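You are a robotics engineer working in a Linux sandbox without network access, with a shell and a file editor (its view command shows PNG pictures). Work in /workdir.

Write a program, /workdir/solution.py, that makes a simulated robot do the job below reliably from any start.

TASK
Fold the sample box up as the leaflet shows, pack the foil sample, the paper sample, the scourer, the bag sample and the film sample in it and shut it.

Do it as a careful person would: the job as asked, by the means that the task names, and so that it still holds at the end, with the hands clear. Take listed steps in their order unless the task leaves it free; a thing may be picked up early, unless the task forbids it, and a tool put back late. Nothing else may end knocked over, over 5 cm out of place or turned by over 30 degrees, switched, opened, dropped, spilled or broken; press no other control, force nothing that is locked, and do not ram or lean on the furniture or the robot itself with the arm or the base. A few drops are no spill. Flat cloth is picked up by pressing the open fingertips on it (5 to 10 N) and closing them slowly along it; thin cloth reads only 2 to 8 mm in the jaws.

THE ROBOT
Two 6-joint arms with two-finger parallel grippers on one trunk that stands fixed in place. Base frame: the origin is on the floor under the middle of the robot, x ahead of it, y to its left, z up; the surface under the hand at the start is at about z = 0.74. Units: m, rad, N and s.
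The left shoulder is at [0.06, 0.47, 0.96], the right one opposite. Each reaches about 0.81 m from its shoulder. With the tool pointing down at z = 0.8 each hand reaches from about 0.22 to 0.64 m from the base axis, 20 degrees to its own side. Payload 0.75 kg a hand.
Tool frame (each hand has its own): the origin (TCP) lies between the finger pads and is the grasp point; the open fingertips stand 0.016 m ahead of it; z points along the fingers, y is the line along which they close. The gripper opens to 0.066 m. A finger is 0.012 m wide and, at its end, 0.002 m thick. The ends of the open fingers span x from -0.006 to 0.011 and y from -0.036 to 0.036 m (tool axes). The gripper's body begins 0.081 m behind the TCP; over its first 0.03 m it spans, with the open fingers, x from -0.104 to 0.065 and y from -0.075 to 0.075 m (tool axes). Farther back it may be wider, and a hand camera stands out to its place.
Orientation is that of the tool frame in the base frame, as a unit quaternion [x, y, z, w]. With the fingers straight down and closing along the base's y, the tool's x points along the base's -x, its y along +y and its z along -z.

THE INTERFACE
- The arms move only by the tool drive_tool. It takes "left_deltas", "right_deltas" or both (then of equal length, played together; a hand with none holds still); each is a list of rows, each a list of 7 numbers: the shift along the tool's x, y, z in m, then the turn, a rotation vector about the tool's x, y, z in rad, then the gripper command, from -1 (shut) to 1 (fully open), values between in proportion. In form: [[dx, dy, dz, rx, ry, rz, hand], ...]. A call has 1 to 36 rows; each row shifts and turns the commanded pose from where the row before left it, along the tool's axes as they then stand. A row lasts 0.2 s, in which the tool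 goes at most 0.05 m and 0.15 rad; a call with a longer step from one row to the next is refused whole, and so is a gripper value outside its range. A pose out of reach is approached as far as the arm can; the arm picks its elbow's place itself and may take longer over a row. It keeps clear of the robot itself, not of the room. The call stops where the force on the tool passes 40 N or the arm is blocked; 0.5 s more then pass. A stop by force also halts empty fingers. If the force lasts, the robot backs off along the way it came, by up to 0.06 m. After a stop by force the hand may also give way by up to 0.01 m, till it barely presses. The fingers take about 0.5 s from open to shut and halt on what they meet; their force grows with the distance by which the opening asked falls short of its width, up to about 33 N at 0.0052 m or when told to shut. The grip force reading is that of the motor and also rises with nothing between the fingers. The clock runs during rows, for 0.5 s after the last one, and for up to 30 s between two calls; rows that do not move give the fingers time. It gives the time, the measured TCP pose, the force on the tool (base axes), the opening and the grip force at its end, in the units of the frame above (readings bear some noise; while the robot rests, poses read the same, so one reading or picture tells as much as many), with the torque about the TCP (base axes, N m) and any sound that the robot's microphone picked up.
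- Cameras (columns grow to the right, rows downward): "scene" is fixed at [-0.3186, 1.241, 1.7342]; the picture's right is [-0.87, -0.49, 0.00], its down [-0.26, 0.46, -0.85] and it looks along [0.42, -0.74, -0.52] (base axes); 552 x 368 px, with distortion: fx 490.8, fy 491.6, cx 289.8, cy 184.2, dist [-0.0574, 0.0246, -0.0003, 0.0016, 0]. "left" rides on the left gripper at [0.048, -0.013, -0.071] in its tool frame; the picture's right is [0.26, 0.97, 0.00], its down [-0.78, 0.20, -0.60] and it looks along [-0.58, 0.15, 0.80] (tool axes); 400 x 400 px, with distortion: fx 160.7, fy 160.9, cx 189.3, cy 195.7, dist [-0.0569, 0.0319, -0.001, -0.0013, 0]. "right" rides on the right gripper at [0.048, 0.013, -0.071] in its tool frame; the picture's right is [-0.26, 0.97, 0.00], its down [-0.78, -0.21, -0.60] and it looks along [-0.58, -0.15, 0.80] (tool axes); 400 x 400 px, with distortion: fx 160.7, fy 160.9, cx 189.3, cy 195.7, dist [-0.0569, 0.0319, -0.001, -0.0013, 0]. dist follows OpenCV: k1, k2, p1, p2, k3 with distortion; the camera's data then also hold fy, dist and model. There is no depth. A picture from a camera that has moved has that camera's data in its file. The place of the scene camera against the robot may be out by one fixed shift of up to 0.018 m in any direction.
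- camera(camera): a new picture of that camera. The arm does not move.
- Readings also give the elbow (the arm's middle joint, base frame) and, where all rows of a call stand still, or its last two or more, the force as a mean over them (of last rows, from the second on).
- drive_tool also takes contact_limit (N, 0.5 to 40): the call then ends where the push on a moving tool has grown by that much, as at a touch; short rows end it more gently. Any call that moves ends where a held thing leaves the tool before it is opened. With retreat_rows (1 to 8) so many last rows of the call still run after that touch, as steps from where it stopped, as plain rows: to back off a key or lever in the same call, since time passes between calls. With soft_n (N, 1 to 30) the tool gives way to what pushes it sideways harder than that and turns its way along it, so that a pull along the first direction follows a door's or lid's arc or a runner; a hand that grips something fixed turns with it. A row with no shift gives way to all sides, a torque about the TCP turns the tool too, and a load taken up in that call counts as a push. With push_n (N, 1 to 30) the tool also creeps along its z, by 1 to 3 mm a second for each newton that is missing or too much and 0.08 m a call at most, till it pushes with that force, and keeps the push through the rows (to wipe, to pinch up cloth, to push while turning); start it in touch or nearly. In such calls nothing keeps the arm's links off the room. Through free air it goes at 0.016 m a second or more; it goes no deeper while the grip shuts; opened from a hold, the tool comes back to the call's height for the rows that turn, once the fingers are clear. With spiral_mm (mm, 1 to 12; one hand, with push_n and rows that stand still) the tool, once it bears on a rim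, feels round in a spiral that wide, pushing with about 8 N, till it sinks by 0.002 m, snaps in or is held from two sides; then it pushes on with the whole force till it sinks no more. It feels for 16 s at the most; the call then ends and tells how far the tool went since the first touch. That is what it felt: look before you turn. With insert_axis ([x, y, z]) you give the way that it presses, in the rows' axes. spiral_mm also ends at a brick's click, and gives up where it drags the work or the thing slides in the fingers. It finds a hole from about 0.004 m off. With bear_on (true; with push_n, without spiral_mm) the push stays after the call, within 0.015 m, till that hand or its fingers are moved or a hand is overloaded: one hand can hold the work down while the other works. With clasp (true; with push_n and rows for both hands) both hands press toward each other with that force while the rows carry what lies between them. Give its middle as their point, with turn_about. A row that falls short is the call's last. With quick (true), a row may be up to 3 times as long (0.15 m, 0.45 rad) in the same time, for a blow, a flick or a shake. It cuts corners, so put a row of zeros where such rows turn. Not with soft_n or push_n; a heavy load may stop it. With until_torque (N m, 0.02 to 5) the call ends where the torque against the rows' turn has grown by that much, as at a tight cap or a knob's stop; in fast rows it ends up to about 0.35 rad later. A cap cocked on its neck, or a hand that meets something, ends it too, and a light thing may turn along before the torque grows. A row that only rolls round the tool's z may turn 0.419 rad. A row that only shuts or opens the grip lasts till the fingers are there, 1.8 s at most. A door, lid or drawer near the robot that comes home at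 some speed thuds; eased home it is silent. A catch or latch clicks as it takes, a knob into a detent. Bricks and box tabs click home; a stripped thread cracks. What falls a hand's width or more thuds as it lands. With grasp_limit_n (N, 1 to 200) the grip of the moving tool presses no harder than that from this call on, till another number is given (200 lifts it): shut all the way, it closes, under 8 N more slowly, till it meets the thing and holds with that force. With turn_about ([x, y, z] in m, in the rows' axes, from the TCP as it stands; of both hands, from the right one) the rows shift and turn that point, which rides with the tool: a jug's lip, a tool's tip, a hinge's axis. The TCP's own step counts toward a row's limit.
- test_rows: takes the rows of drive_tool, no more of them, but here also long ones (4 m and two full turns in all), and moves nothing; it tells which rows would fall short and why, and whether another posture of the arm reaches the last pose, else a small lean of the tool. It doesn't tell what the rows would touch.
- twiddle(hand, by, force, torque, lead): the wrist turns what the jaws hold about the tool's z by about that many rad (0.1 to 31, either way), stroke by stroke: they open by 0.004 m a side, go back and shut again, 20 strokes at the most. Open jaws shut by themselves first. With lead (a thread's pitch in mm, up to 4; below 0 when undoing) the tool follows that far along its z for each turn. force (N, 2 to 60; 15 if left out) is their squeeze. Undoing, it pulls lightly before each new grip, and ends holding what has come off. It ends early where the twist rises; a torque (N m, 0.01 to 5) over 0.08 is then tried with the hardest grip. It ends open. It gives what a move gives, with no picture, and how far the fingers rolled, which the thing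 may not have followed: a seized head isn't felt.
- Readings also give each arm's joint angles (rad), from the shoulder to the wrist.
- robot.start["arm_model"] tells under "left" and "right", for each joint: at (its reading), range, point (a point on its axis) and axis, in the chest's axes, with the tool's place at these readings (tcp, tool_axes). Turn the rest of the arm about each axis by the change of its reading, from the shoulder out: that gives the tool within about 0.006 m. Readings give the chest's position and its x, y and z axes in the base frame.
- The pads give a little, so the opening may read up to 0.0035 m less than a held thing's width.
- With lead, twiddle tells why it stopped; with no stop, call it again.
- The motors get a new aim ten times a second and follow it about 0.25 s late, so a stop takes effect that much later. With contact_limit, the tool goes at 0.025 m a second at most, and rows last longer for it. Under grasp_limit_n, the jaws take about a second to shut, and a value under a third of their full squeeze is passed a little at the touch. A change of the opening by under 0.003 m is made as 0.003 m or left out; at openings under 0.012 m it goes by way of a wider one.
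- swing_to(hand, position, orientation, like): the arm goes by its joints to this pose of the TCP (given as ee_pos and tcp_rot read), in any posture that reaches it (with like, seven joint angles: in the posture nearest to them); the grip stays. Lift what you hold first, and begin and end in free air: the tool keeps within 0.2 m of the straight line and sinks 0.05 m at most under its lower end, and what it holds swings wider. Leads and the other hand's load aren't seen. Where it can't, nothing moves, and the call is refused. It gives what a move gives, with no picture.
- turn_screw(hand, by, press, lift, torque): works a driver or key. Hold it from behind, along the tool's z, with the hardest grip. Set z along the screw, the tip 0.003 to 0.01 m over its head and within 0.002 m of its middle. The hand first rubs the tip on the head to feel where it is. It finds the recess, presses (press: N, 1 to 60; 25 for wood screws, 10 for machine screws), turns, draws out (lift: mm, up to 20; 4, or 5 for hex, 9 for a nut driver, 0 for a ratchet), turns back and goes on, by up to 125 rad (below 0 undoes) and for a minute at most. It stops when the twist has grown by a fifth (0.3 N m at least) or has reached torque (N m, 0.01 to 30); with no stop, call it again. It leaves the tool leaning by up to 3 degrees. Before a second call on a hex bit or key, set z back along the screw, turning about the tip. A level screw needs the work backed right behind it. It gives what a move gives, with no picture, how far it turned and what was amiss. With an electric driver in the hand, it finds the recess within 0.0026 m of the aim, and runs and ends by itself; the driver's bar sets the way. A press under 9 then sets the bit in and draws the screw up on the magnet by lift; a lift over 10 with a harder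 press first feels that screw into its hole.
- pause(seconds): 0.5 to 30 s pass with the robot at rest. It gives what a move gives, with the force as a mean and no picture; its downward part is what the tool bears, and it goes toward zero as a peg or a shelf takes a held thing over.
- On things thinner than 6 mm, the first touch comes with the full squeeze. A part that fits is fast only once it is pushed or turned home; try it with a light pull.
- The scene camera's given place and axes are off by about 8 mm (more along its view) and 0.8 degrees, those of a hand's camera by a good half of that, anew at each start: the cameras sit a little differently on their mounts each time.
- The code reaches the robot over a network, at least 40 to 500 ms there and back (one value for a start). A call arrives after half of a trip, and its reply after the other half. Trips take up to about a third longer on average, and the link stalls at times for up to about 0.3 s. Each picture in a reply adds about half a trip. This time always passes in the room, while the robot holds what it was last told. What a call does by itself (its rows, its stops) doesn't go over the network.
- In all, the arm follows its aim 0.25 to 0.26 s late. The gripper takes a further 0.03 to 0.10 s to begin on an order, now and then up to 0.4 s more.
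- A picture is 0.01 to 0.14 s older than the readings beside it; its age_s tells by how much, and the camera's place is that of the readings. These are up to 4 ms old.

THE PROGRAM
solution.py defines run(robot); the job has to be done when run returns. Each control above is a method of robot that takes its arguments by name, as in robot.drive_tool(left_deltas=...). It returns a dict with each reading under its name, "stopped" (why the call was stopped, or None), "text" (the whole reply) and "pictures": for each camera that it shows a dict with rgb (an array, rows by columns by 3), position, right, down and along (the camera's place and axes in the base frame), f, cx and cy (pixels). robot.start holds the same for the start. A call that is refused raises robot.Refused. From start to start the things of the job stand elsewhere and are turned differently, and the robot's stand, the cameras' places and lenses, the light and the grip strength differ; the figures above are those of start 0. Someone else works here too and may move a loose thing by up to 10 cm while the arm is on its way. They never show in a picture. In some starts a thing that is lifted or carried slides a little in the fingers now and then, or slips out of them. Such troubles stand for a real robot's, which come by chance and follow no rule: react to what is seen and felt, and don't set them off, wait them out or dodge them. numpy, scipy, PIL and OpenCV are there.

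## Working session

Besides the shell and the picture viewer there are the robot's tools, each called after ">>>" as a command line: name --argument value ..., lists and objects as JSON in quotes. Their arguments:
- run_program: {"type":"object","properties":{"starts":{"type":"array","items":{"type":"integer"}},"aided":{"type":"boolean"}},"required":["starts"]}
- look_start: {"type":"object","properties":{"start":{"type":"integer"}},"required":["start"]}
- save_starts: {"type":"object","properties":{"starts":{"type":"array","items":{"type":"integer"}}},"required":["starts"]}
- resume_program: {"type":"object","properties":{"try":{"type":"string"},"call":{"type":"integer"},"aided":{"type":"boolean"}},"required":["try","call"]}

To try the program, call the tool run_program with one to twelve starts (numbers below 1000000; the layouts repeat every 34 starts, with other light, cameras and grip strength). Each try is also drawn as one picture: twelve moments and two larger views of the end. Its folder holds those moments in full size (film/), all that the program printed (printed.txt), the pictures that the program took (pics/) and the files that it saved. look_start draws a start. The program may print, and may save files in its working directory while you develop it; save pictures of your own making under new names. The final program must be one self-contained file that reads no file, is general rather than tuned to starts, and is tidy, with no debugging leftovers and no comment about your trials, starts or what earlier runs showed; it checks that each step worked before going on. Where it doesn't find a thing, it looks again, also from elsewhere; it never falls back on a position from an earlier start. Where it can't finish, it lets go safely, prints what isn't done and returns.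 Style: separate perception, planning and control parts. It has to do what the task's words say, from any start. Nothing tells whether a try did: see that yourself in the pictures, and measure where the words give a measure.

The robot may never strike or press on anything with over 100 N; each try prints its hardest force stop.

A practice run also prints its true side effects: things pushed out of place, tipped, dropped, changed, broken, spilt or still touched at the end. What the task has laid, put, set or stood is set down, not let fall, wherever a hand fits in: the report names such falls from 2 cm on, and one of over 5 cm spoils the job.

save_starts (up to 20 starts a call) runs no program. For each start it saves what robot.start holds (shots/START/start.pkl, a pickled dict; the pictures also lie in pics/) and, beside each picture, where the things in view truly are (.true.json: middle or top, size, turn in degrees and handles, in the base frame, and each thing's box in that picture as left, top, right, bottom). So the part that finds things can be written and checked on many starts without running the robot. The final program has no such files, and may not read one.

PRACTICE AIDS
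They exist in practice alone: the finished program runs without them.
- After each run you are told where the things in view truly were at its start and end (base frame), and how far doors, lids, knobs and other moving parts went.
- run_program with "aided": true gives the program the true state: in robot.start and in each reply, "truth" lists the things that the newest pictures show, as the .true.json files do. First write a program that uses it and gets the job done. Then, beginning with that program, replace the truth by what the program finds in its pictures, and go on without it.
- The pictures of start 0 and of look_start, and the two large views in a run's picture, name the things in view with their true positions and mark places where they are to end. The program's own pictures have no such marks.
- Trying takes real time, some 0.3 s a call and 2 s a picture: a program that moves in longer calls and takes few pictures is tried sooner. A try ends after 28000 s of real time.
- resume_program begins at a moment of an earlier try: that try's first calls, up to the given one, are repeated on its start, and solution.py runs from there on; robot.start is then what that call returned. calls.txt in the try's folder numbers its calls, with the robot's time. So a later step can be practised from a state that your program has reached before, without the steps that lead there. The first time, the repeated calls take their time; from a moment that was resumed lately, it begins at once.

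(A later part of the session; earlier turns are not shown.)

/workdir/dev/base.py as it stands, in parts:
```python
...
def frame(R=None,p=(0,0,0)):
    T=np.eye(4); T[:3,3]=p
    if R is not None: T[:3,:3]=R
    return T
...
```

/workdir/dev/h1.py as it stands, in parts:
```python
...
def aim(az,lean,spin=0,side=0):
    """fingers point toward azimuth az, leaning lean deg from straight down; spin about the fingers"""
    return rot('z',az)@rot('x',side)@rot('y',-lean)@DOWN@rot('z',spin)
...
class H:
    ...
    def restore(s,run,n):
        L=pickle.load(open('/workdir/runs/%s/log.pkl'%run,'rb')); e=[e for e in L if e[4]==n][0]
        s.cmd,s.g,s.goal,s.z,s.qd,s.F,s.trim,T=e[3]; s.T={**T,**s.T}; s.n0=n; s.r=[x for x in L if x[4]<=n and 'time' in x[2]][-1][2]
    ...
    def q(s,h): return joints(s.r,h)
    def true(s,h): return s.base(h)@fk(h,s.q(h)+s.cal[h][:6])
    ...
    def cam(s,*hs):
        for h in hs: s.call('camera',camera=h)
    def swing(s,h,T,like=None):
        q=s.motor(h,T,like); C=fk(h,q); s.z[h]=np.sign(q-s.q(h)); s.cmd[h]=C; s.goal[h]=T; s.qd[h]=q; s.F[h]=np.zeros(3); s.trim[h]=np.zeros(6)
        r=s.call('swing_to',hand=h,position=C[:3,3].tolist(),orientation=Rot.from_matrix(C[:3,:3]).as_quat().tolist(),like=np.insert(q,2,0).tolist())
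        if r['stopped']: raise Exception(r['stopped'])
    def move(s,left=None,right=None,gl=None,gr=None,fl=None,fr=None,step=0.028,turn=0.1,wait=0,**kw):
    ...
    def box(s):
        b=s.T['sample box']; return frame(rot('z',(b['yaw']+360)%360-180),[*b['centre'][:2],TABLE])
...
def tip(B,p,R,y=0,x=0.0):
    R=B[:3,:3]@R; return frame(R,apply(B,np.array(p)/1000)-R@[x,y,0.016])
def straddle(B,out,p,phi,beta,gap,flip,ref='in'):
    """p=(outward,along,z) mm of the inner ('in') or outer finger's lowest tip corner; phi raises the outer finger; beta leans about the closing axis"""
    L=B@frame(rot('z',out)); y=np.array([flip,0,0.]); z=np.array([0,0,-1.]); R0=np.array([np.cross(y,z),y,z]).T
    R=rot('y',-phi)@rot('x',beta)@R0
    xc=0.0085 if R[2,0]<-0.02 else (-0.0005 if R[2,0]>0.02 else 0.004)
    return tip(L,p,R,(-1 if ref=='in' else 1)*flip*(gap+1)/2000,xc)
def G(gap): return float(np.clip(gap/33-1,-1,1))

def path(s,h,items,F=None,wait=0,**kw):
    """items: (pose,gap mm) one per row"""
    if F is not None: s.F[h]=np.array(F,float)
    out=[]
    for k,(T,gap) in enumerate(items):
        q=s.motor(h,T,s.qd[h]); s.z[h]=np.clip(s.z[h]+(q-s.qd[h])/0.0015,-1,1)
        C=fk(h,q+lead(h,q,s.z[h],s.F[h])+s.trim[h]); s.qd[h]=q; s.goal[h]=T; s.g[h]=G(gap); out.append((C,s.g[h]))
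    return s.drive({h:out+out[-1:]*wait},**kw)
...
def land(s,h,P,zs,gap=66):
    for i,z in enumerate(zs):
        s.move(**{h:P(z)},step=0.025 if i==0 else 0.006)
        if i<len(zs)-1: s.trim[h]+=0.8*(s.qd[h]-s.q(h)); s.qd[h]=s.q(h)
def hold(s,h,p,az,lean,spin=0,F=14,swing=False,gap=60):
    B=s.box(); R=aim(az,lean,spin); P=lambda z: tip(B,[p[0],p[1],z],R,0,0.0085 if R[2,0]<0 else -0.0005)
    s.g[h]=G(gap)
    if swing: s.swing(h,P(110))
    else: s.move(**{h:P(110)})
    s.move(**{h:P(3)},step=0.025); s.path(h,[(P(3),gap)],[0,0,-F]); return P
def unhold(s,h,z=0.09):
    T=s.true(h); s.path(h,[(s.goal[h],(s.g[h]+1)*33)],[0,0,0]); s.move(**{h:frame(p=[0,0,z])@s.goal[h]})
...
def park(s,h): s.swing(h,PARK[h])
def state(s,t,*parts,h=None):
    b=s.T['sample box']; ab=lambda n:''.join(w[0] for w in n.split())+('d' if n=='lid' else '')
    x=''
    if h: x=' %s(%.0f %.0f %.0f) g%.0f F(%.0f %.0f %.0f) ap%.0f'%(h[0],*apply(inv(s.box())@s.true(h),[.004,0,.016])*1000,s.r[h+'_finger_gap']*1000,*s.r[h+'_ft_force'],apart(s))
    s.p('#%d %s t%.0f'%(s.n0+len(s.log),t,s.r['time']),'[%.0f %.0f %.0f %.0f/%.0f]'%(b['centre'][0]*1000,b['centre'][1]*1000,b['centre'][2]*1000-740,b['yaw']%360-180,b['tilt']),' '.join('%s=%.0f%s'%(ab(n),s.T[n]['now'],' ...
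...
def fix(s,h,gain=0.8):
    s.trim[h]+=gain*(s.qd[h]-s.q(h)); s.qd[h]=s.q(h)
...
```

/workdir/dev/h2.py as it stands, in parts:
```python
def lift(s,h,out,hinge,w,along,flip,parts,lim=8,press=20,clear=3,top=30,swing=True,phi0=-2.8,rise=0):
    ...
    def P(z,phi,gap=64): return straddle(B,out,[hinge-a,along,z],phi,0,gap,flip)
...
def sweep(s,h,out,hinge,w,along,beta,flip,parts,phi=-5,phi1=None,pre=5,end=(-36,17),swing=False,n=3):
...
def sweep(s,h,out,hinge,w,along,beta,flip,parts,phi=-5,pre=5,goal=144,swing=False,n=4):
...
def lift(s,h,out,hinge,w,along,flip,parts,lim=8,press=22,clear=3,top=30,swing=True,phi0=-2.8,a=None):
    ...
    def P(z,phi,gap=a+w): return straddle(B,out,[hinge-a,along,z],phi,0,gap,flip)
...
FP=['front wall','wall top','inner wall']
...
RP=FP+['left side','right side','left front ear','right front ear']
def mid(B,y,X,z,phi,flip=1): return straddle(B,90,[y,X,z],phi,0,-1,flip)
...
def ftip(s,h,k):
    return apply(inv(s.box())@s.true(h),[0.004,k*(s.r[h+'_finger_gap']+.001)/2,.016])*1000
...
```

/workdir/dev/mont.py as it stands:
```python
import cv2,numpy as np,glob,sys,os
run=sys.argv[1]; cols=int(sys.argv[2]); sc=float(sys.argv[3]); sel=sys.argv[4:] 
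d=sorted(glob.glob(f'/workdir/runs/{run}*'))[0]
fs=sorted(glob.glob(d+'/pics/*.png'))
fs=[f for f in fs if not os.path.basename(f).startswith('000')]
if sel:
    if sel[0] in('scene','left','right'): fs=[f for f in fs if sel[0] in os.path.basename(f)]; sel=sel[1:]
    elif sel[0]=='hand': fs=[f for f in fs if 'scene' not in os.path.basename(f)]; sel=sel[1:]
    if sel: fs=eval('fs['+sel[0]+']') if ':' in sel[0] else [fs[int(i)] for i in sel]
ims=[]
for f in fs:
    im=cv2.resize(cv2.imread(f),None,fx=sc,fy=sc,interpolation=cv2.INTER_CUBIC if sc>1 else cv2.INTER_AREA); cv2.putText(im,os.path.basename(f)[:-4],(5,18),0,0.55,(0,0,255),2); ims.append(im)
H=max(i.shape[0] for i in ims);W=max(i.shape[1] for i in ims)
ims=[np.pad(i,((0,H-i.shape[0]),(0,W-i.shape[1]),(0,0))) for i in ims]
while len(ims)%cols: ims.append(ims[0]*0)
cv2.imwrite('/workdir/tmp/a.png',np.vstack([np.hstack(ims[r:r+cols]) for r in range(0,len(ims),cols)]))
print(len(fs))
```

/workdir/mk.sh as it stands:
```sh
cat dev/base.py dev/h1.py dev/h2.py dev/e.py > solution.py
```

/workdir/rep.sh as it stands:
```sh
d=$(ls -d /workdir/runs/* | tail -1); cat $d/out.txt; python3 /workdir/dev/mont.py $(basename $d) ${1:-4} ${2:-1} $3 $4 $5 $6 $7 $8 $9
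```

```bash
cd /workdir && cat >> dev/h2.py <<'EOF'
def sweep_iw(s,h='left',X=0,pre=10):
    B=s.box(); th=np.radians(sum(s.T[p]['now'] for p in FP)); s.trim[h]*=0; s.g[h]=1; w=52.7
    def Q(u,z,phi=-5): return straddle(B,90,[151+u,X,z],phi,0,66,1,'out')
    r=lambda t: state(s,t,*FP,h=h)
    z0=max(w*np.sin(th)-11,2)
    s.move(**{h:Q(w+8,70)})
    land(s,h,lambda z:Q(w+8,z),(25,z0))
    A=lambda t: Q(w*np.cos(np.radians(t))-pre,max(z0,w*np.sin(np.radians(t))-9))
    s.move(**{h:[Q(w*np.cos(th)-pre+2,z0)]+[A(t) for t in (25,35,45,55,65) if t>np.degrees(th)]+[Q(-2,38,5),Q(-14,35,14),Q(-24,28,14)]},step=0.008); r('120')
    s.trim[h]*=0; s.move(**{h:[Q(-10,40,5),Q(20,40),Q(28,75)]},step=0.025); r('off')
def hoist(s,h='left',X=0,top=58,L=62,d0=32):
    B=s.box(); s.trim[h]*=0; r=lambda t: state(s,t,*FP,h=h); e0=sum(s.T[p]['now'] for p in FP)
    def Q(f,e,d=d0):
        f,ee=np.radians(f),np.radians(e); return mid(B,89+L*np.cos(f)+d*np.cos(ee),X,1.5+L*np.sin(f)+d*np.sin(ee),e-90)
    s.g[h]=G(44); s.move(**{h:Q(0,e0,76)}); s.move(**{h:Q(0,e0,d0+6)}); fix(s,h); s.path(h,[(Q(0,e0),0)],wait=5,grasp_limit_n=12); r('grip')
    s.move(**{h:[Q(f,e0+f*.8) for f in np.linspace(0,top,6)[1:]]},step=0.015); r('up')
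    s.path(h,[(Q(top*.5,e0+top*.5),0),(Q(top*.5,e0+top*.5),66)],wait=2); s.move(**{h:Q(top*.4,e0+top*.4,76)}); r('off')
def stand(s,h='left',X=0,L=63,swing=False):
    B=s.box(); r=lambda t: state(s,t+' B%s'%np.round(ftip(s,h,1)[1:]),*RP,h=h)
    Q=lambda y,z,phi=-12,g=66: straddle(B,90,[y,X,z],phi,0,g,1,'out')
    f=s.T['front wall']['now']; s.trim[h]*=0; s.g[h]=1
    def W(a,pre=4,b=11):
        a=np.radians(a); C=np.array([89+L*np.cos(a)+1.5*np.sin(a),1.5+L*np.sin(a)-1.5*np.cos(a)])
        return C[0]-b*min(0.21,1/np.tan(a))-pre,max(C[1]-b,2)
    y0,z0=W(f,-12)
    s.move(left=Q(y0+18,95)); s.move(left=[Q(y0+14,z0+30),Q(y0,z0)]); fix(s,h)
    s.move(left=[Q(*W(a,p)) for a,p in ((f,3),(35,5),(48,6),(60,7),(72,7)) if a>=f],step=0.008); r('72')
    fix(s,h,.8); s.move(left=[Q(*W(80,0)),Q(*W(85,0))],step=0.006); r('85')
    for i in range(3):
        fix(s,h,.8); s.move(left=[Q(92,53)],step=0.006); r('88')
        if ftip(s,h,1)[1]<94.5: break
    s.move(left=[Q(92,53,p) for p in (-20,-30,-42,-50)]); r('over')
def tuck(s,h='left',X=0,R=45):
    B=s.box(); r=lambda t: state(s,t+' f%.0f B%s'%(s.r[h+'_grasp_force'],np.round(ftip(s,h,1)[1:])),*RP,h=h)
    def Q(d,zb,cy=89,cz=63.5,less=0):
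        d=np.radians(d); A=np.array([cy-R*np.cos(d)-1.5*np.sin(d),cz-R*np.sin(d)+1.5*np.cos(d)]); v=np.array([90.5,zb])-A
        g=np.hypot(*v); phi=np.degrees(np.arctan2(v[1],v[0]))
        return straddle(B,90,[91.5,X,zb],min(phi,3),0,g,1,'out'),max(g-less,0)
    s.path(h,[Q(-38,53),Q(-28,51),Q(-18,48),Q(-8,43),Q(0,37),Q(10,30),Q(20,23),Q(28,17,88,63)],[0,0,-4],grasp_limit_n=60); r('A1')
    fix(s,h,.6); s.path(h,[Q(35,13,87.5,63),Q(42,13,87,62.5,2),Q(50,13,86.5,62,3),Q(57,13,86,61.5,4),Q(65,13,85,60.5,5),Q(72,13,84,59.5,6),Q(80,13,83,58,8),Q(90,13,82.3,57,10)],wait=4); r('A4')
def seat(s):
    h='right'; r=lambda t: state(s,t+' f%.0f/%.0f'%(s.r['left_grasp_force'],s.r['left_finger_gap']*1000),*FP,h=h)
    s.goal['left']=s.true('left'); s.qd['left']=s.q('left'); s.trim['left']*=0
    s.path('left',[(s.goal['left'],0)],[0,0,-6],wait=2,grasp_limit_n=8); r('pinch')
    unhold(s,'right',0.11); B=s.box()
    R=aim(86,69,0); P=lambda z: tip(B,[-69,96,z],R,0,0.0085); s.g[h]=-1; s.trim[h]*=0
    s.swing(h,frame(p=[-0.02,-0.05,0.03])@P(100)); land(s,h,P,(85,70,63)); r('on')
    for F in (10,15,20,25,30):
        s.path(h,[(P(58),0)],[0,0,-F],wait=2); r('F%d'%F)
        if 'click' in s.r['text']: break
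EOF
cat > dev/e.py <<'EOF'
def exp(s):
    s.restore('060_start8',145); s.cam('scene')
    s.move(left=frame(p=[0,0.06,0.03])@s.goal['left'])
    hold(s,'right',(42,-55),90,28,spin=180,swing=True,F=20,gap=4)
    sweep_iw(s,X=-30); hoist(s,X=-30); stand(s,X=-55); tuck(s,X=-55); seat(s); s.cam('scene')
EOF
sh mk.sh && python3 dev/dry.py 060_start8 145; grep -o 'ap[-0-9]*' tmp/dry/out.txt | tr '\n' ' '
```

```text
dry ok 59
ap26 ap127 ap208 ap135 ap214 ap54 ap50 ap48 ap87 ap83 ap38 ap36 ap28 ap32 ap34 ap39 ap47 ap55 
```

>>> resume_program --try "runs/060_start8" --call 145 --aided true

```text
start 8: the program ran to its end; ended at 310 s after 27 calls; force stops 1, the hardest at 40 N; side effects: trial box front is still touched; trial box inner is still touched; picture: runs/075_start8/film.png
truly, at the start (base frame, m): sample box middle [0.435, 0.021, 0.741], turned -179.0 degrees; foil sample middle [0.352, 0.297, 0.751], turned -5.0 degrees; sample box inside top [0.435, 0.019, 0.743], turned -179.0 degrees; paper sample middle [0.37, 0.386, 0.751], turned -163.0 degrees; scourer middle [0.618, -0.522, 0.751], turned 153.0 degrees; bag sample middle [0.338, -0.469, 0.753], turned 20.0 degrees; film sample middle [0.549, -0.414, 0.753], turned 32.0 degrees; sample box lid flap middle [0.439, -0.315, 0.741], turned to 0.0 degrees (shut 90.0, open 0.0); sample box lid middle [0.437, -0.208, 0.741], turned to 0.0 degrees (shut 90.0, open 0.0); sample box left lid wing middle [0.563, -0.21, 0.741], turned to 0.0 degrees (shut 90.0, open 0.0); sample box right lid wing middle [0.311, -0.213, 0.741], turned to 0.0 degrees (shut 90.0, open 0.0); sample box right side middle [0.298, 0.019, 0.741], turned to 0.0 degrees (shut 90.0, open 0.0); sample box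 right front ear middle [0.297, 0.134, 0.741], turned to -0.0 degrees (shut 90.0, open 0.0); sample box back wall middle [0.436, -0.096, 0.741], turned to -0.0 degrees (shut 90.0, open 0.0); sample box front wall middle [0.433, 0.137, 0.741], turned to -0.0 degrees (shut 90.0, open 0.0); sample box right back ear middle [0.3, -0.096, 0.741], turned to 0.0 degrees (shut 90.0, open 0.0)
truly, at the end (base frame, m): sample box middle [0.422, 0.024, 0.741], turned 178.0 degrees; foil sample middle [0.352, 0.297, 0.751], turned -5.0 degrees; sample box inside top [0.421, 0.022, 0.743], turned 178.0 degrees; paper sample middle [0.37, 0.386, 0.751], turned -163.0 degrees; scourer middle [0.618, -0.522, 0.751], turned 153.0 degrees; bag sample middle [0.338, -0.469, 0.753], turned 20.0 degrees; film sample middle [0.549, -0.414, 0.753], turned 32.0 degrees; sample box wall top middle [0.425, 0.112, 0.8], turned to 7.5 degrees (shut 90.0, open 0.0); sample box inner wall middle [0.424, 0.088, 0.79], turned to 111.0 degrees (shut 90.0, open 0.0); sample box left back ear middle [0.504, -0.078, 0.772], turned to 63.3 degrees (shut 90.0, open 0.0); sample box front wall middle [0.425, 0.113, 0.769], turned to 90.5 degrees (shut 90.0, open 0.0); sample box back wall middle [0.417, -0.093, 0.742], turned to 0.0 degrees (shut 90.0, open 0.0); sample box left side middle [0.533, 0.02, 0.769], turned to 83.9 degrees (shut 90.0, open 0.0); sample box right back ear middle [0.336, -0.062, 0.771], turned to 82.3 degrees (shut 90.0, open 0.0); sample box right front ear middle [0.343, 0.112, 0.771], turned to 91.8 degrees (shut 90.0, open 0.0); sample box right side middle [0.31, 0.028, 0.769], turned to 84.9 degrees (shut 90.0, open 0.0)
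truly, parts that move: sample box lid flap turns from 90 (shut) to 0 (open) degrees: 0 at the start, 0 to 0 on the way, 0 at the end; sample box lid turns from 90 (shut) to 0 (open) degrees: 0 at the start, 0 to 0 on the way, 0 at the end; sample box left lid wing turns from 90 (shut) to 0 (open) degrees: 0 at the start, 0 to 0 on the way, 0 at the end; sample box right lid wing turns from 90 (shut) to 0 (open) degrees: 0 at the start, 0 to 0 on the way, 0 at the end; sample box right side turns from 90 (shut) to 0 (open) degrees: 0 at the start, 0 to 86.8 on the way, 84.9 at the end; sample box right front ear turns from 90 (shut) to 0 (open) degrees: -0 at the start, -0 to 104.2 on the way, 91.8 at the end; sample box back wall turns from 90 (shut) to 0 (open) degrees: -0 at the start, -0 to 0.8 on the way, 0 at the end; sample box front wall turns from 90 (shut) to 0 (open) degrees: -0 at the start, -0.1 to 91.8 on the way, 90.5 at the end
```

```bash
cd /workdir && sh rep.sh 2 1.5
```

```text
#154 120 t278 [420 33 1 -1/0] fw=-0 wt=10 iw=108 l(34 102 24) g66 F(-18 19 8) ap28
#155 off t280 [420 33 1 -1/0] fw=1 wt=1 iw=54 l(30 148 76) g66 F(9 -7 -8) ap119
#158 grip t286 [420 33 1 -1/0] fw=1 wt=1 iw=54 l(32 168 27) g9 F(-9 6 4) ap187
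#159 up t289 [419 33 3 -1/1] fw=49 wt=2 iw=53 l(31 118 81) g2 F(-18 19 -2) ap60
#161 off t293 [419 33 1 -1/0] fw=21 wt=1 iw=55 l(30 158 99) g66 F(16 -11 -6) ap137
#164 72 B[108.  48.] t299 [419 32 1 -1/0] fw=71 wt=1 iw=55 ls=82 rs=85? lfe=86 rfe=86 l(57 75 54) g66 F(-19 18 2) ap54
#165 85 B[98. 52.] t300 [419 32 1 -1/0] fw=80 wt=1 iw=55 ls=82 rs=85? lfe=88 rfe=88 l(55 66 59) g66 F(-17 17 1) ap45
#166 88 B[94. 53.] t302 [419 32 1 -1/0] fw=86 wt=1 iw=55 ls=82 rs=85? lfe=89 rfe=89 l(55 61 60) g66 F(-18 18 -0) ap40
#167 over B[89. 56.] t304 [419 32 1 -1/0] fw=90 wt=1 iw=55 ls=82 rs=85? lfe=90 rfe=90 l(56 67 82) g66 F(3 -0 5) ap72
#168 A1 f2 B[88. 28.] t307 [419 32 1 -1/0] fw=92 wt=8 iw=92 ls=81 rs=85? lfe=101 rfe=104 l(58 66 41) g51 F(-7 9 15) ap74
STOP stopped in row 7 (left hand): the force on the tool passed i []
EXC force
4
```

```bash
cd /workdir && python3 - <<'EOF'
s=open('dev/h2.py').read()
i=s.rindex('def stand'); a,b=s[:i],s[i:]
b=b.replace("""    s.move(left=[Q(*W(a,p)) for a,p in ((f,3),(35,5),(48,6),(60,7),(72,7)) if a>=f],step=0.008); r('72')
    fix(s,h,.8); s.move(left=[Q(*W(80,0)),Q(*W(85,0))],step=0.006); r('85')
    for i in range(3):
        fix(s,h,.8); s.move(left=[Q(92,53)],step=0.006); r('88')
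        if ftip(s,h,1)[1]<94.5: break
    s.move(left=[Q(92,53,p) for p in (-20,-30,-42,-50)]); r('over')
""","""    s.move(left=[Q(*W(a,p),ph) for a,p,ph in ((f,3,-12),(35,5,-12),(48,6,-16),(60,7,-26),(72,7,-38)) if a>=f],step=0.008); r('72')
    for i in range(3):
        fix(s,h,.8); s.move(left=[Q(96,53,-50)],step=0.006); r('85')
        if ftip(s,h,1)[1]<99: break
""")
b=b.replace("def Q(d,zb,cy=89,cz=63.5,less=0):","def Q(d,zb,cy=89,cz=63.5,less=0,dy=0):").replace("[91.5,X,zb],min(phi,3)","[91.5+dy,X,zb],min(phi,3)")
b=b.replace("""s.path(h,[Q(-38,53),Q(-28,51),Q(-18,48),Q(-8,43),Q(0,37),Q(10,30),Q(20,23),Q(28,17,88,63)],[0,0,-4],grasp_limit_n=60); r('A1')
    fix(s,h,.6); s.path(h,[Q(35,13,87.5,63),Q(42,13,87,62.5,2),Q(50,13,86.5,62,3),Q(57,13,86,61.5,4),""","""s.path(h,[Q(d,z,dy=5) for d,z in ((-38,53),(-28,51),(-18,48),(-8,43))],[0,0,-4],grasp_limit_n=60); r('A0')
    fix(s,h,.8); s.path(h,[Q(0,37,dy=5),Q(10,30,dy=4),Q(20,23,dy=3),Q(28,17,88,63,dy=3)]); r('A1')
    fix(s,h,.6); s.path(h,[Q(35,13,87.5,63,dy=2),Q(42,13,87,62.5,2,dy=2),Q(50,13,86.5,62,3,dy=1)],wait=1); r('A2')
    s.path(h,[Q(57,13,86,61.5,4),""")
open('dev/h2.py','w').write(a+b)
EOF
cat > dev/e.py <<'EOF'
def exp(s):
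    s.restore('060_start8',149); s.cam('scene')
    sweep_iw(s); hoist(s); stand(s,X=-55); tuck(s,X=-55); seat(s); s.cam('scene')
EOF
sh mk.sh && python3 dev/dry.py 060_start8 149; grep -o 'ap[-0-9]*' tmp/dry/out.txt | tr '\n' ' '
```

```text
dry ok 51
ap20 ap119 ap209 ap130 ap210 ap89 ap94 ap88 ap97 ap85 ap45 ap46 ap29 ap34 ap37 ap42 ap50 ap57 
```

>>> resume_program --try "runs/060_start8" --call 149 --aided true

```text
start 8: the program ran to its end; ended at 331 s after 34 calls; force stops 0; side effects: trial box front is still touched; trial box inner is still touched; trial box roll is still touched; picture: runs/076_start8/film.png
truly, at the start (base frame, m): sample box middle [0.435, 0.021, 0.741], turned -179.0 degrees; foil sample middle [0.352, 0.297, 0.751], turned -5.0 degrees; sample box inside top [0.435, 0.019, 0.743], turned -179.0 degrees; paper sample middle [0.37, 0.386, 0.751], turned -163.0 degrees; scourer middle [0.618, -0.522, 0.751], turned 153.0 degrees; bag sample middle [0.338, -0.469, 0.753], turned 20.0 degrees; film sample middle [0.549, -0.414, 0.753], turned 32.0 degrees; sample box lid flap middle [0.439, -0.315, 0.741], turned to 0.0 degrees (shut 90.0, open 0.0); sample box lid middle [0.437, -0.208, 0.741], turned to 0.0 degrees (shut 90.0, open 0.0); sample box left lid wing middle [0.563, -0.21, 0.741], turned to 0.0 degrees (shut 90.0, open 0.0); sample box right lid wing middle [0.311, -0.213, 0.741], turned to 0.0 degrees (shut 90.0, open 0.0); sample box right side middle [0.298, 0.019, 0.741], turned to 0.0 degrees (shut 90.0, open 0.0); sample box right front ear middle [0.297, 0.134, 0.741], turned to -0.0 degrees (shut 90.0, open 0.0); sample box back wall middle [0.436, -0.096, 0.741], turned to -0.0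 degrees (shut 90.0, open 0.0); sample box front wall middle [0.433, 0.137, 0.741], turned to -0.0 degrees (shut 90.0, open 0.0); sample box right back ear middle [0.3, -0.096, 0.741], turned to 0.0 degrees (shut 90.0, open 0.0)
truly, at the end (base frame, m): sample box middle [0.419, 0.031, 0.742], turned 179.0 degrees; foil sample middle [0.352, 0.297, 0.751], turned -5.0 degrees; sample box inside top [0.419, 0.029, 0.743], turned 179.0 degrees; paper sample middle [0.37, 0.386, 0.751], turned -163.0 degrees; scourer middle [0.618, -0.522, 0.751], turned 153.0 degrees; bag sample middle [0.338, -0.469, 0.753], turned 20.0 degrees; film sample middle [0.549, -0.414, 0.753], turned 32.0 degrees; sample box left front ear middle [0.501, 0.116, 0.77], turned to 90.0 degrees (shut 90.0, open 0.0); sample box right front ear middle [0.34, 0.118, 0.77], turned to 90.0 degrees (shut 90.0, open 0.0); sample box inner wall middle [0.42, 0.114, 0.773], turned to 118.3 degrees (shut 90.0, open 0.0); sample box front wall middle [0.42, 0.12, 0.769], turned to 90.4 degrees (shut 90.0, open 0.0); sample box wall top middle [0.42, 0.117, 0.798], turned to 61.3 degrees (shut 90.0, open 0.0); sample box left side middle [0.529, 0.029, 0.769], turned to 88.0 degrees (shut 90.0, open 0.0); sample box right side middle [0.309, 0.033, 0.769], turned to 88.0 degrees (shut 90.0, open 0.0); sample box lid middle [0.415, -0.197, 0.742], turned to -0.0 degrees (shut 90.0, open 0.0); sample box left lid wing middle [0.541, -0.202, 0.742], turned to 0.2 degrees (shut 90.0, open 0.0)
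truly, parts that move: sample box lid flap turns from 90 (shut) to 0 (open) degrees: 0 at the start, 0 to 0 on the way, 0 at the end; sample box lid turns from 90 (shut) to 0 (open) degrees: 0 at the start, 0 to 0 on the way, -0 at the end; sample box left lid wing turns from 90 (shut) to 0 (open) degrees: 0 at the start, 0 to 0.2 on the way, 0.2 at the end; sample box right lid wing turns from 90 (shut) to 0 (open) degrees: 0 at the start, 0 to 0 on the way, 0 at the end; sample box right side turns from 90 (shut) to 0 (open) degrees: 0 at the start, 0 to 88 on the way, 88 at the end; sample box right front ear turns from 90 (shut) to 0 (open) degrees: -0 at the start, -0 to 90 on the way, 90 at the end; sample box back wall turns from 90 (shut) to 0 (open) degrees: -0 at the start, -0 to 1.2 on the way, -0 at the end; sample box front wall turns from 90 (shut) to 0 (open) degrees: -0 at the start, -0 to 90.5 on the way, 90.4 at the end
```

```bash
cd /workdir && sh rep.sh 2 1.5
```

```text
#154 120 t278 [416 34 1 -2/0] fw=-0 wt=10 iw=110 l(2 101 23) g66 F(-14 18 8) ap28
#155 off t280 [416 34 1 -2/0] fw=1 wt=1 iw=56 l(-3 147 76) g66 F(9 -7 -7) ap120
#158 grip t286 [416 34 1 -2/0] fw=1 wt=1 iw=56 l(2 166 28) g9 F(-13 4 5) ap185
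#159 up t289 [415 34 3 -1/1] fw=48 wt=2 iw=54 l(4 118 83) g2 F(-16 19 -1) ap59
#161 off t293 [415 34 1 -1/0] fw=20 wt=1 iw=56 l(3 158 99) g66 F(16 -9 -4) ap138
#164 72 B[106.  46.] t299 [415 33 1 -1/0] fw=69 wt=1 iw=56 ls=82 rs=84 lfe=85 rfe=82? l(57 79 67) g66 F(17 -7 -9) ap94
#165 85 B[98. 53.] t301 [415 33 1 -1/0] fw=80 wt=1 iw=56 ls=82 rs=83 lfe=88 rfe=82? l(54 76 78) g66 F(4 1 3) ap93
#166 A0 f0 B[96. 45.] t302 [415 33 1 -1/0] fw=82 wt=5 iw=81 ls=82 rs=83 lfe=88 rfe=82? l(53 73 60) g53 F(-16 11 4) ap90
#167 A1 f6 B[91. 26.] t304 [415 33 1 -1/0] fw=85 wt=7 iw=101 ls=82 rs=83 lfe=90 rfe=82? l(55 69 40) g52 F(-7 6 15) ap88
STOP stopped in row 4 (left hand): the held thing left the tool;  []
#169 A2 f3 B[89. 16.] t308 [415 33 1 -1/0] fw=90 wt=16 iw=124 ls=86 rs=86 lfe=90 rfe=82? l(55 73 24) g35 F(-14 9 4) ap85
#170 A4 f18 B[89. 21.] t310 [418 32 2 -1/0] fw=90 wt=51 iw=124 ls=87 rs=87 lfe=90 rfe=82? l(55 83 21) g11 F(-19 17 4) ap43
#171 pinch f18/8 t312 [418 31 2 -1/0] fw=90 wt=58 iw=122 r(-2 -49 6) g4 F(0 -0 0) ap42
#177 on f18/8 t323 [419 31 2 -1/0] fw=90 wt=59 iw=120 r(-70 99 69) g0 F(-6 -6 7) ap29
#178 F10 f18/8 t325 [419 31 2 -1/0] fw=90 wt=59 iw=120 r(-72 98 64) g0 F(-4 -4 11) ap30
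#179 F15 f18/8 t326 [419 31 2 -1/0] fw=90 wt=60 iw=120 r(-72 99 64) g0 F(1 -0 15) ap31
#180 F20 f18/8 t327 [419 31 2 -1/0] fw=90 wt=60 iw=120 r(-72 99 64) g0 F(-3 -0 21) ap31
#181 F25 f19/8 t329 [419 31 2 -1/0] fw=90 wt=60 iw=119 r(-72 98 64) g0 F(-2 -0 25) ap31
#182 F30 f18/8 t330 [419 31 2 -1/0] fw=90 wt=61 iw=118 r(-71 98 63) g0 F(1 3 30) ap31
2
```

```bash
cd /workdir && cat > dev/e.py <<'EOF'
def exp(s):
    s.restore('076_start8',177); s.cam('scene'); B=s.box()
    h='right'; r=lambda t: state(s,t+' f%.0f/%.1f'%(s.r['left_grasp_force'],s.r['left_finger_gap']*1000),*FP,h=h)
    R=aim(86,69,0); P=lambda z: tip(B,[-69,96,z],R,0,0.0085)
    s.path('left',[(s.goal['left'],0)],[0,0,-6],wait=2,grasp_limit_n=6); r('pinch')
    for F in (10,15,20,25,30):
        s.path(h,[(P(58),0)],[0,0,-F],wait=2); r('F%d'%F)
        if 'click' in s.r['text']: break
    else:
        for i in range(3):
            s.path('left',[(frame(p=[0,0,-.002])@s.goal['left'],0)],[0,0,-10],wait=2); r('down %.0f'%ftip(s,'left',1)[2])
            if 'click' in s.r['text']: break
    s.path('left',[(s.goal['left'],20)],[0,0,0],wait=3); r('open')
    s.path(h,[(frame(p=[0,0,.02])@s.goal[h],0)],[0,0,0],wait=2); r('off')
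EOF
sh mk.sh
```

```text
(no output)
```

>>> resume_program --try "runs/076_start8" --call 177 --aided true

```text
start 8: the program ran to its end; ended at 340 s after 12 calls; force stops 0; side effects: trial box front is still touched; trial box inner is still touched; picture: runs/077_start8/film.png
truly, at the start (base frame, m): sample box middle [0.435, 0.021, 0.741], turned -179.0 degrees; foil sample middle [0.352, 0.297, 0.751], turned -5.0 degrees; sample box inside top [0.435, 0.019, 0.743], turned -179.0 degrees; paper sample middle [0.37, 0.386, 0.751], turned -163.0 degrees; scourer middle [0.618, -0.522, 0.751], turned 153.0 degrees; bag sample middle [0.338, -0.469, 0.753], turned 20.0 degrees; film sample middle [0.549, -0.414, 0.753], turned 32.0 degrees; sample box lid flap middle [0.439, -0.315, 0.741], turned to 0.0 degrees (shut 90.0, open 0.0); sample box lid middle [0.437, -0.208, 0.741], turned to 0.0 degrees (shut 90.0, open 0.0); sample box left lid wing middle [0.563, -0.21, 0.741], turned to 0.0 degrees (shut 90.0, open 0.0); sample box right lid wing middle [0.311, -0.213, 0.741], turned to 0.0 degrees (shut 90.0, open 0.0); sample box right side middle [0.298, 0.019, 0.741], turned to 0.0 degrees (shut 90.0, open 0.0); sample box right front ear middle [0.297, 0.134, 0.741], turned to -0.0 degrees (shut 90.0, open 0.0); sample box back wall middle [0.436, -0.096, 0.741], turned to -0.0 degrees (shut 90.0, open 0.0); sample box front wall middle [0.433, 0.137, 0.741], turned to -0.0 degrees (shut 90.0, open 0.0); sample box right back ear middle [0.3, -0.096, 0.741], turned to 0.0 degrees (shut 90.0, open 0.0)
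truly, at the end (base frame, m): sample box middle [0.421, 0.031, 0.742], turned -179.0 degrees; foil sample middle [0.352, 0.297, 0.751], turned -5.0 degrees; sample box inside top [0.421, 0.03, 0.743], turned -179.0 degrees; paper sample middle [0.37, 0.386, 0.751], turned -163.0 degrees; scourer middle [0.618, -0.522, 0.751], turned 153.0 degrees; bag sample middle [0.338, -0.469, 0.753], turned 20.0 degrees; film sample middle [0.549, -0.414, 0.753], turned 32.0 degrees; sample box left front ear middle [0.5, 0.119, 0.77], turned to 89.5 degrees (shut 90.0, open 0.0); sample box right front ear middle [0.339, 0.116, 0.77], turned to 89.5 degrees (shut 90.0, open 0.0); sample box inner wall middle [0.419, 0.108, 0.774], turned to 101.6 degrees (shut 90.0, open 0.0); sample box front wall middle [0.419, 0.121, 0.769], turned to 88.9 degrees (shut 90.0, open 0.0); sample box wall top middle [0.419, 0.118, 0.798], turned to 63.8 degrees (shut 90.0, open 0.0); sample box left side middle [0.53, 0.033, 0.769], turned to 88.4 degrees (shut 90.0, open 0.0); sample box right side middle [0.311, 0.029, 0.769], turned to 88.2 degrees (shut 90.0, open 0.0); sample box left back ear middle [0.504, -0.06, 0.77], turned to 76.0 degrees (shut 90.0, open 0.0); sample box lid middle [0.425, -0.197, 0.741], turned to -0.0 degrees (shut 90.0, open 0.0)
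truly, parts that move: sample box lid flap turns from 90 (shut) to 0 (open) degrees: 0 at the start, 0 to 0 on the way, 0 at the end; sample box lid turns from 90 (shut) to 0 (open) degrees: 0 at the start, 0 to 0 on the way, -0 at the end; sample box left lid wing turns from 90 (shut) to 0 (open) degrees: 0 at the start, 0 to 0 on the way, 0 at the end; sample box right lid wing turns from 90 (shut) to 0 (open) degrees: 0 at the start, 0 to 0 on the way, 0 at the end; sample box right side turns from 90 (shut) to 0 (open) degrees: 0 at the start, 0 to 88.5 on the way, 88.2 at the end; sample box right front ear turns from 90 (shut) to 0 (open) degrees: -0 at the start, -0 to 90 on the way, 89.5 at the end; sample box back wall turns from 90 (shut) to 0 (open) degrees: -0 at the start, -0 to 1.2 on the way, -0 at the end; sample box front wall turns from 90 (shut) to 0 (open) degrees: -0 at the start, -0 to 90.5 on the way, 88.9 at the end
```

```bash
cd /workdir && sh rep.sh 2 1.5
```

```text
#179 pinch f18/8.4 t325 [419 31 2 -1/0] fw=90 wt=59 iw=120 r(-71 99 69) g0 F(-6 -7 7) ap30
#180 F10 f18/8.4 t326 [419 31 2 -1/0] fw=90 wt=60 iw=120 r(-72 98 63) g0 F(-4 -4 13) ap31
#181 F15 f18/8.4 t328 [419 31 2 -1/0] fw=90 wt=60 iw=120 r(-72 98 64) g0 F(-1 -3 17) ap31
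#182 F20 f18/8.4 t329 [419 31 2 -1/0] fw=90 wt=60 iw=120 r(-72 98 63) g0 F(-1 2 19) ap31
#183 F25 f18/8.4 t331 [419 31 2 -1/0] fw=90 wt=60 iw=119 r(-72 99 64) g0 F(1 3 27) ap31
#184 F30 f18/8.4 t332 [419 31 2 -1/0] fw=90 wt=61 iw=119 r(-72 98 63) g0 F(4 5 31) ap31
#185 down 20 f18/8.4 t333 [419 31 1 -1/0] fw=90 wt=63 iw=117 r(-71 98 63) g0 F(2 4 30) ap31
#186 down 21 f19/8.4 t335 [419 31 1 -1/0] fw=90 wt=64 iw=116 r(-71 98 63) g0 F(2 4 31) ap31
#187 down 20 f18/8.6 t336 [419 31 1 -1/0] fw=90 wt=66 iw=114 r(-71 98 62) g0 F(2 4 30) ap31
#188 open f0/19.7 t338 [419 31 2 -1/0] fw=90 wt=72 iw=99 r(-72 97 61) g0 F(2 4 31) ap33
#189 off f1/20.0 t340 [421 31 2 1/0] fw=89 wt=64 iw=102 r(-71 98 75) g0 F(-3 -2 -8) ap31
1
```

```bash
cd /workdir && cat > dev/e.py <<'EOF'
def exp(s):
    s.restore('076_start8',173); s.cam('scene'); B=s.box()
    h='right'; r=lambda t: state(s,t+' f%.0f/%.1f'%(s.r['left_grasp_force'],s.r['left_finger_gap']*1000),*FP,h=h)
    R=aim(86,80,0); P=lambda z: tip(B,[-69,94,z],R,0,0.0085); s.g[h]=-1; s.trim[h]*=0
    s.swing(h,frame(p=[-0.02,-0.05,0.03])@P(100)); land(s,h,P,(85,70,64)); r('on')
    s.path('left',[(s.goal['left'],9)],[0,0,-6],wait=3,grasp_limit_n=200); r('pinch')
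    for F in (8,14,20,25,30):
        s.path(h,[(P(60),0)],[0,0,-F],wait=2); r('F%d'%F)
        if 'click' in s.r['text']: break
    else:
        for i in range(3):
            s.path('left',[(frame(p=[0,0,-.002])@s.goal['left'],9)],[0,0,-10],wait=2); r('down %.0f'%ftip(s,'left',1)[2])
            if 'click' in s.r['text']: break
    s.path('left',[(s.goal['left'],20)],[0,0,0],wait=3); r('open')
    s.path(h,[(frame(p=[0,0,.02])@s.goal[h],0)],[0,0,0],wait=2); r('off')
EOF
sh mk.sh; python3 dev/dry.py 076_start8 173; head -1 tmp/dry/out.txt
```

```text
dry ok 19
#178 on f18/8.4 t6 [418 31 2 -1/0] fw=90 wt=59 iw=121 r(-72 96 69) g0 F(-1 -0 -8) ap37
```

>>> resume_program --try "runs/076_start8" --call 173 --aided true

```text
start 8: the program ran to its end; ended at 336 s after 13 calls; force stops 0; side effects: none; picture: runs/078_start8/film.png
truly, at the start (base frame, m): sample box middle [0.435, 0.021, 0.741], turned -179.0 degrees; foil sample middle [0.352, 0.297, 0.751], turned -5.0 degrees; sample box inside top [0.435, 0.019, 0.743], turned -179.0 degrees; paper sample middle [0.37, 0.386, 0.751], turned -163.0 degrees; scourer middle [0.618, -0.522, 0.751], turned 153.0 degrees; bag sample middle [0.338, -0.469, 0.753], turned 20.0 degrees; film sample middle [0.549, -0.414, 0.753], turned 32.0 degrees; sample box lid flap middle [0.439, -0.315, 0.741], turned to 0.0 degrees (shut 90.0, open 0.0); sample box lid middle [0.437, -0.208, 0.741], turned to 0.0 degrees (shut 90.0, open 0.0); sample box left lid wing middle [0.563, -0.21, 0.741], turned to 0.0 degrees (shut 90.0, open 0.0); sample box right lid wing middle [0.311, -0.213, 0.741], turned to 0.0 degrees (shut 90.0, open 0.0); sample box right side middle [0.298, 0.019, 0.741],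 turned to 0.0 degrees (shut 90.0, open 0.0); sample box right front ear middle [0.297, 0.134, 0.741], turned to -0.0 degrees (shut 90.0, open 0.0); sample box back wall middle [0.436, -0.096, 0.741], turned to -0.0 degrees (shut 90.0, open 0.0); sample box front wall middle [0.433, 0.137, 0.741], turned to -0.0 degrees (shut 90.0, open 0.0); sample box right back ear middle [0.3, -0.096, 0.741], turned to 0.0 degrees (shut 90.0, open 0.0)
truly, at the end (base frame, m): sample box middle [0.418, 0.029, 0.742], turned 179.0 degrees; foil sample middle [0.352, 0.297, 0.751], turned -5.0 degrees; sample box inside top [0.418, 0.027, 0.743], turned 179.0 degrees; paper sample middle [0.37, 0.386, 0.751], turned -163.0 degrees; scourer middle [0.618, -0.522, 0.751], turned 153.0 degrees; bag sample middle [0.338, -0.469, 0.753], turned 20.0 degrees; film sample middle [0.549, -0.414, 0.753], turned 32.0 degrees; sample box left front ear middle [0.5, 0.114, 0.769], turned to 89.6 degrees (shut 90.0, open 0.0); sample box right front ear middle [0.34, 0.116, 0.769], turned to 89.6 degrees (shut 90.0, open 0.0); sample box inner wall middle [0.42, 0.111, 0.77], turned to 90.9 degrees (shut 90.0, open 0.0); sample box front wall middle [0.42, 0.118, 0.769], turned to 89.5 degrees (shut 90.0, open 0.0); sample box wall top middle [0.42, 0.115, 0.797], turned to 88.4 degrees (shut 90.0, open 0.0); sample box left side middle [0.528, 0.027, 0.769], turned to 89.2 degrees (shut 90.0, open 0.0); sample box right side middle [0.309, 0.031, 0.769], turned to 89.2 degrees (shut 90.0, open 0.0); sample box lid middle [0.415, -0.199, 0.741], turned to 0.0 degrees (shut 90.0, open 0.0); sample box left lid wing middle [0.541, -0.205, 0.742], turned to 0.2 degrees (shut 90.0, open 0.0)
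truly, parts that move: sample box lid flap turns from 90 (shut) to 0 (open) degrees: 0 at the start, 0 to 0 on the way, 0 at the end; sample box lid turns from 90 (shut) to 0 (open) degrees: 0 at the start, 0 to 0 on the way, 0 at the end; sample box left lid wing turns from 90 (shut) to 0 (open) degrees: 0 at the start, 0 to 0.2 on the way, 0.2 at the end; sample box right lid wing turns from 90 (shut) to 0 (open) degrees: 0 at the start, 0 to 0 on the way, 0 at the end; sample box right side turns from 90 (shut) to 0 (open) degrees: 0 at the start, 0 to 89.2 on the way, 89.2 at the end; sample box right front ear turns from 90 (shut) to 0 (open) degrees: -0 at the start, -0 to 90 on the way, 89.6 at the end; sample box back wall turns from 90 (shut) to 0 (open) degrees: -0 at the start, -0.3 to 1.2 on the way, -0 at the end; sample box front wall turns from 90 (shut) to 0 (open) degrees: -0 at the start, -0 to 90.5 on the way, 89.5 at the end
```

```bash
cd /workdir && sh rep.sh 2 1.5
```

```text
#178 on f18/8.4 t324 [419 31 2 -1/0] fw=90 wt=59 iw=120 r(-69 94 69) g0 F(-9 -12 9) ap35
#179 pinch f6/10.5 t325 [419 32 2 -1/0] fw=90 wt=56 iw=121 r(-69 93 70) g0 F(-8 -11 8) ap36
#180 F8 f5/10.3 t327 [419 31 2 -1/0] fw=90 wt=57 iw=120 r(-68 93 66) g0 F(-9 -10 14) ap37
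#181 F14 f4/10.0 t328 [419 32 2 -1/0] fw=90 wt=58 iw=120 r(-68 92 66) g0 F(-7 -11 16) ap37
#182 F20 f4/9.7 t329 [419 32 2 -1/0] fw=90 wt=61 iw=118 r(-68 92 65) g0 F(-6 -8 22) ap37
#183 F25 f4/9.7 t331 [419 32 2 -1/0] fw=90 wt=75 iw=105 r(-68 92 64) g0 F(-1 -2 26) ap37
#184 F30 f4/9.7 t332 [419 32 2 -1/0] fw=90 wt=81 iw=99 r(-68 92 63) g0 F(-2 -3 32) ap37 heard: click, click
#185 open f0/19.7 t334 [419 32 2 -1/0] fw=90 wt=88 iw=91 r(-68 91 62) g0 F(-1 -3 32) ap39
#186 off f0/19.7 t336 [418 29 2 -1/0] fw=90 wt=88 iw=91 r(-67 95 82) g0 F(4 4 -10) ap35
1
```

```bash
cd /workdir && cat > dev/e.py <<'EOF'
def exp(s):
    s.restore('078_start8',186); s.cam('scene')
    s.move(right=frame(p=[0,-0.05,0.08])@s.goal['right']); s.move(left=frame(p=[0,0,0.1])@s.goal['left']); park(s,'right'); park(s,'left')
    for part,out,hinge,w,along,flip in (('right lid wing',180,104.4,48,245,-1),('left lid wing',0,104.4,48,-245,1),('lid flap',-90,312,49,0,-1)):
        P=[part,'lid','back wall']
        for i in range(3):
            lift(s,'right',out,hinge,w,along,flip,P,top=33,swing=i==0)
            if s.T[P[0]]['now']>11: break
        if out==180: hold(s,'left',(0,-120),-80,36,spin=90,swing=True,F=20,gap=2)
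        sweep(s,'right',out,hinge,w,along,0,flip,P,goal=175)
    s.cam('scene')
EOF
sh mk.sh; python3 dev/dry.py 078_start8 186; grep -o 'ap[-0-9]*' tmp/dry/out.txt | tr '\n' ' '; tail -1 tmp/dry/out.txt
```

```text
dry ok 173
ap75 ap55 ap49 ap111 ap109 ap74 ap64 ap68 ap63 ap68 ap135 ap119 ap67 ap55 ap130 #311 off a85 t173 [418 29 2 -1/0] lf=0 ld=-0 bw=-0 r(8 -290 107) g66 F(4 4 -10) ap130
```

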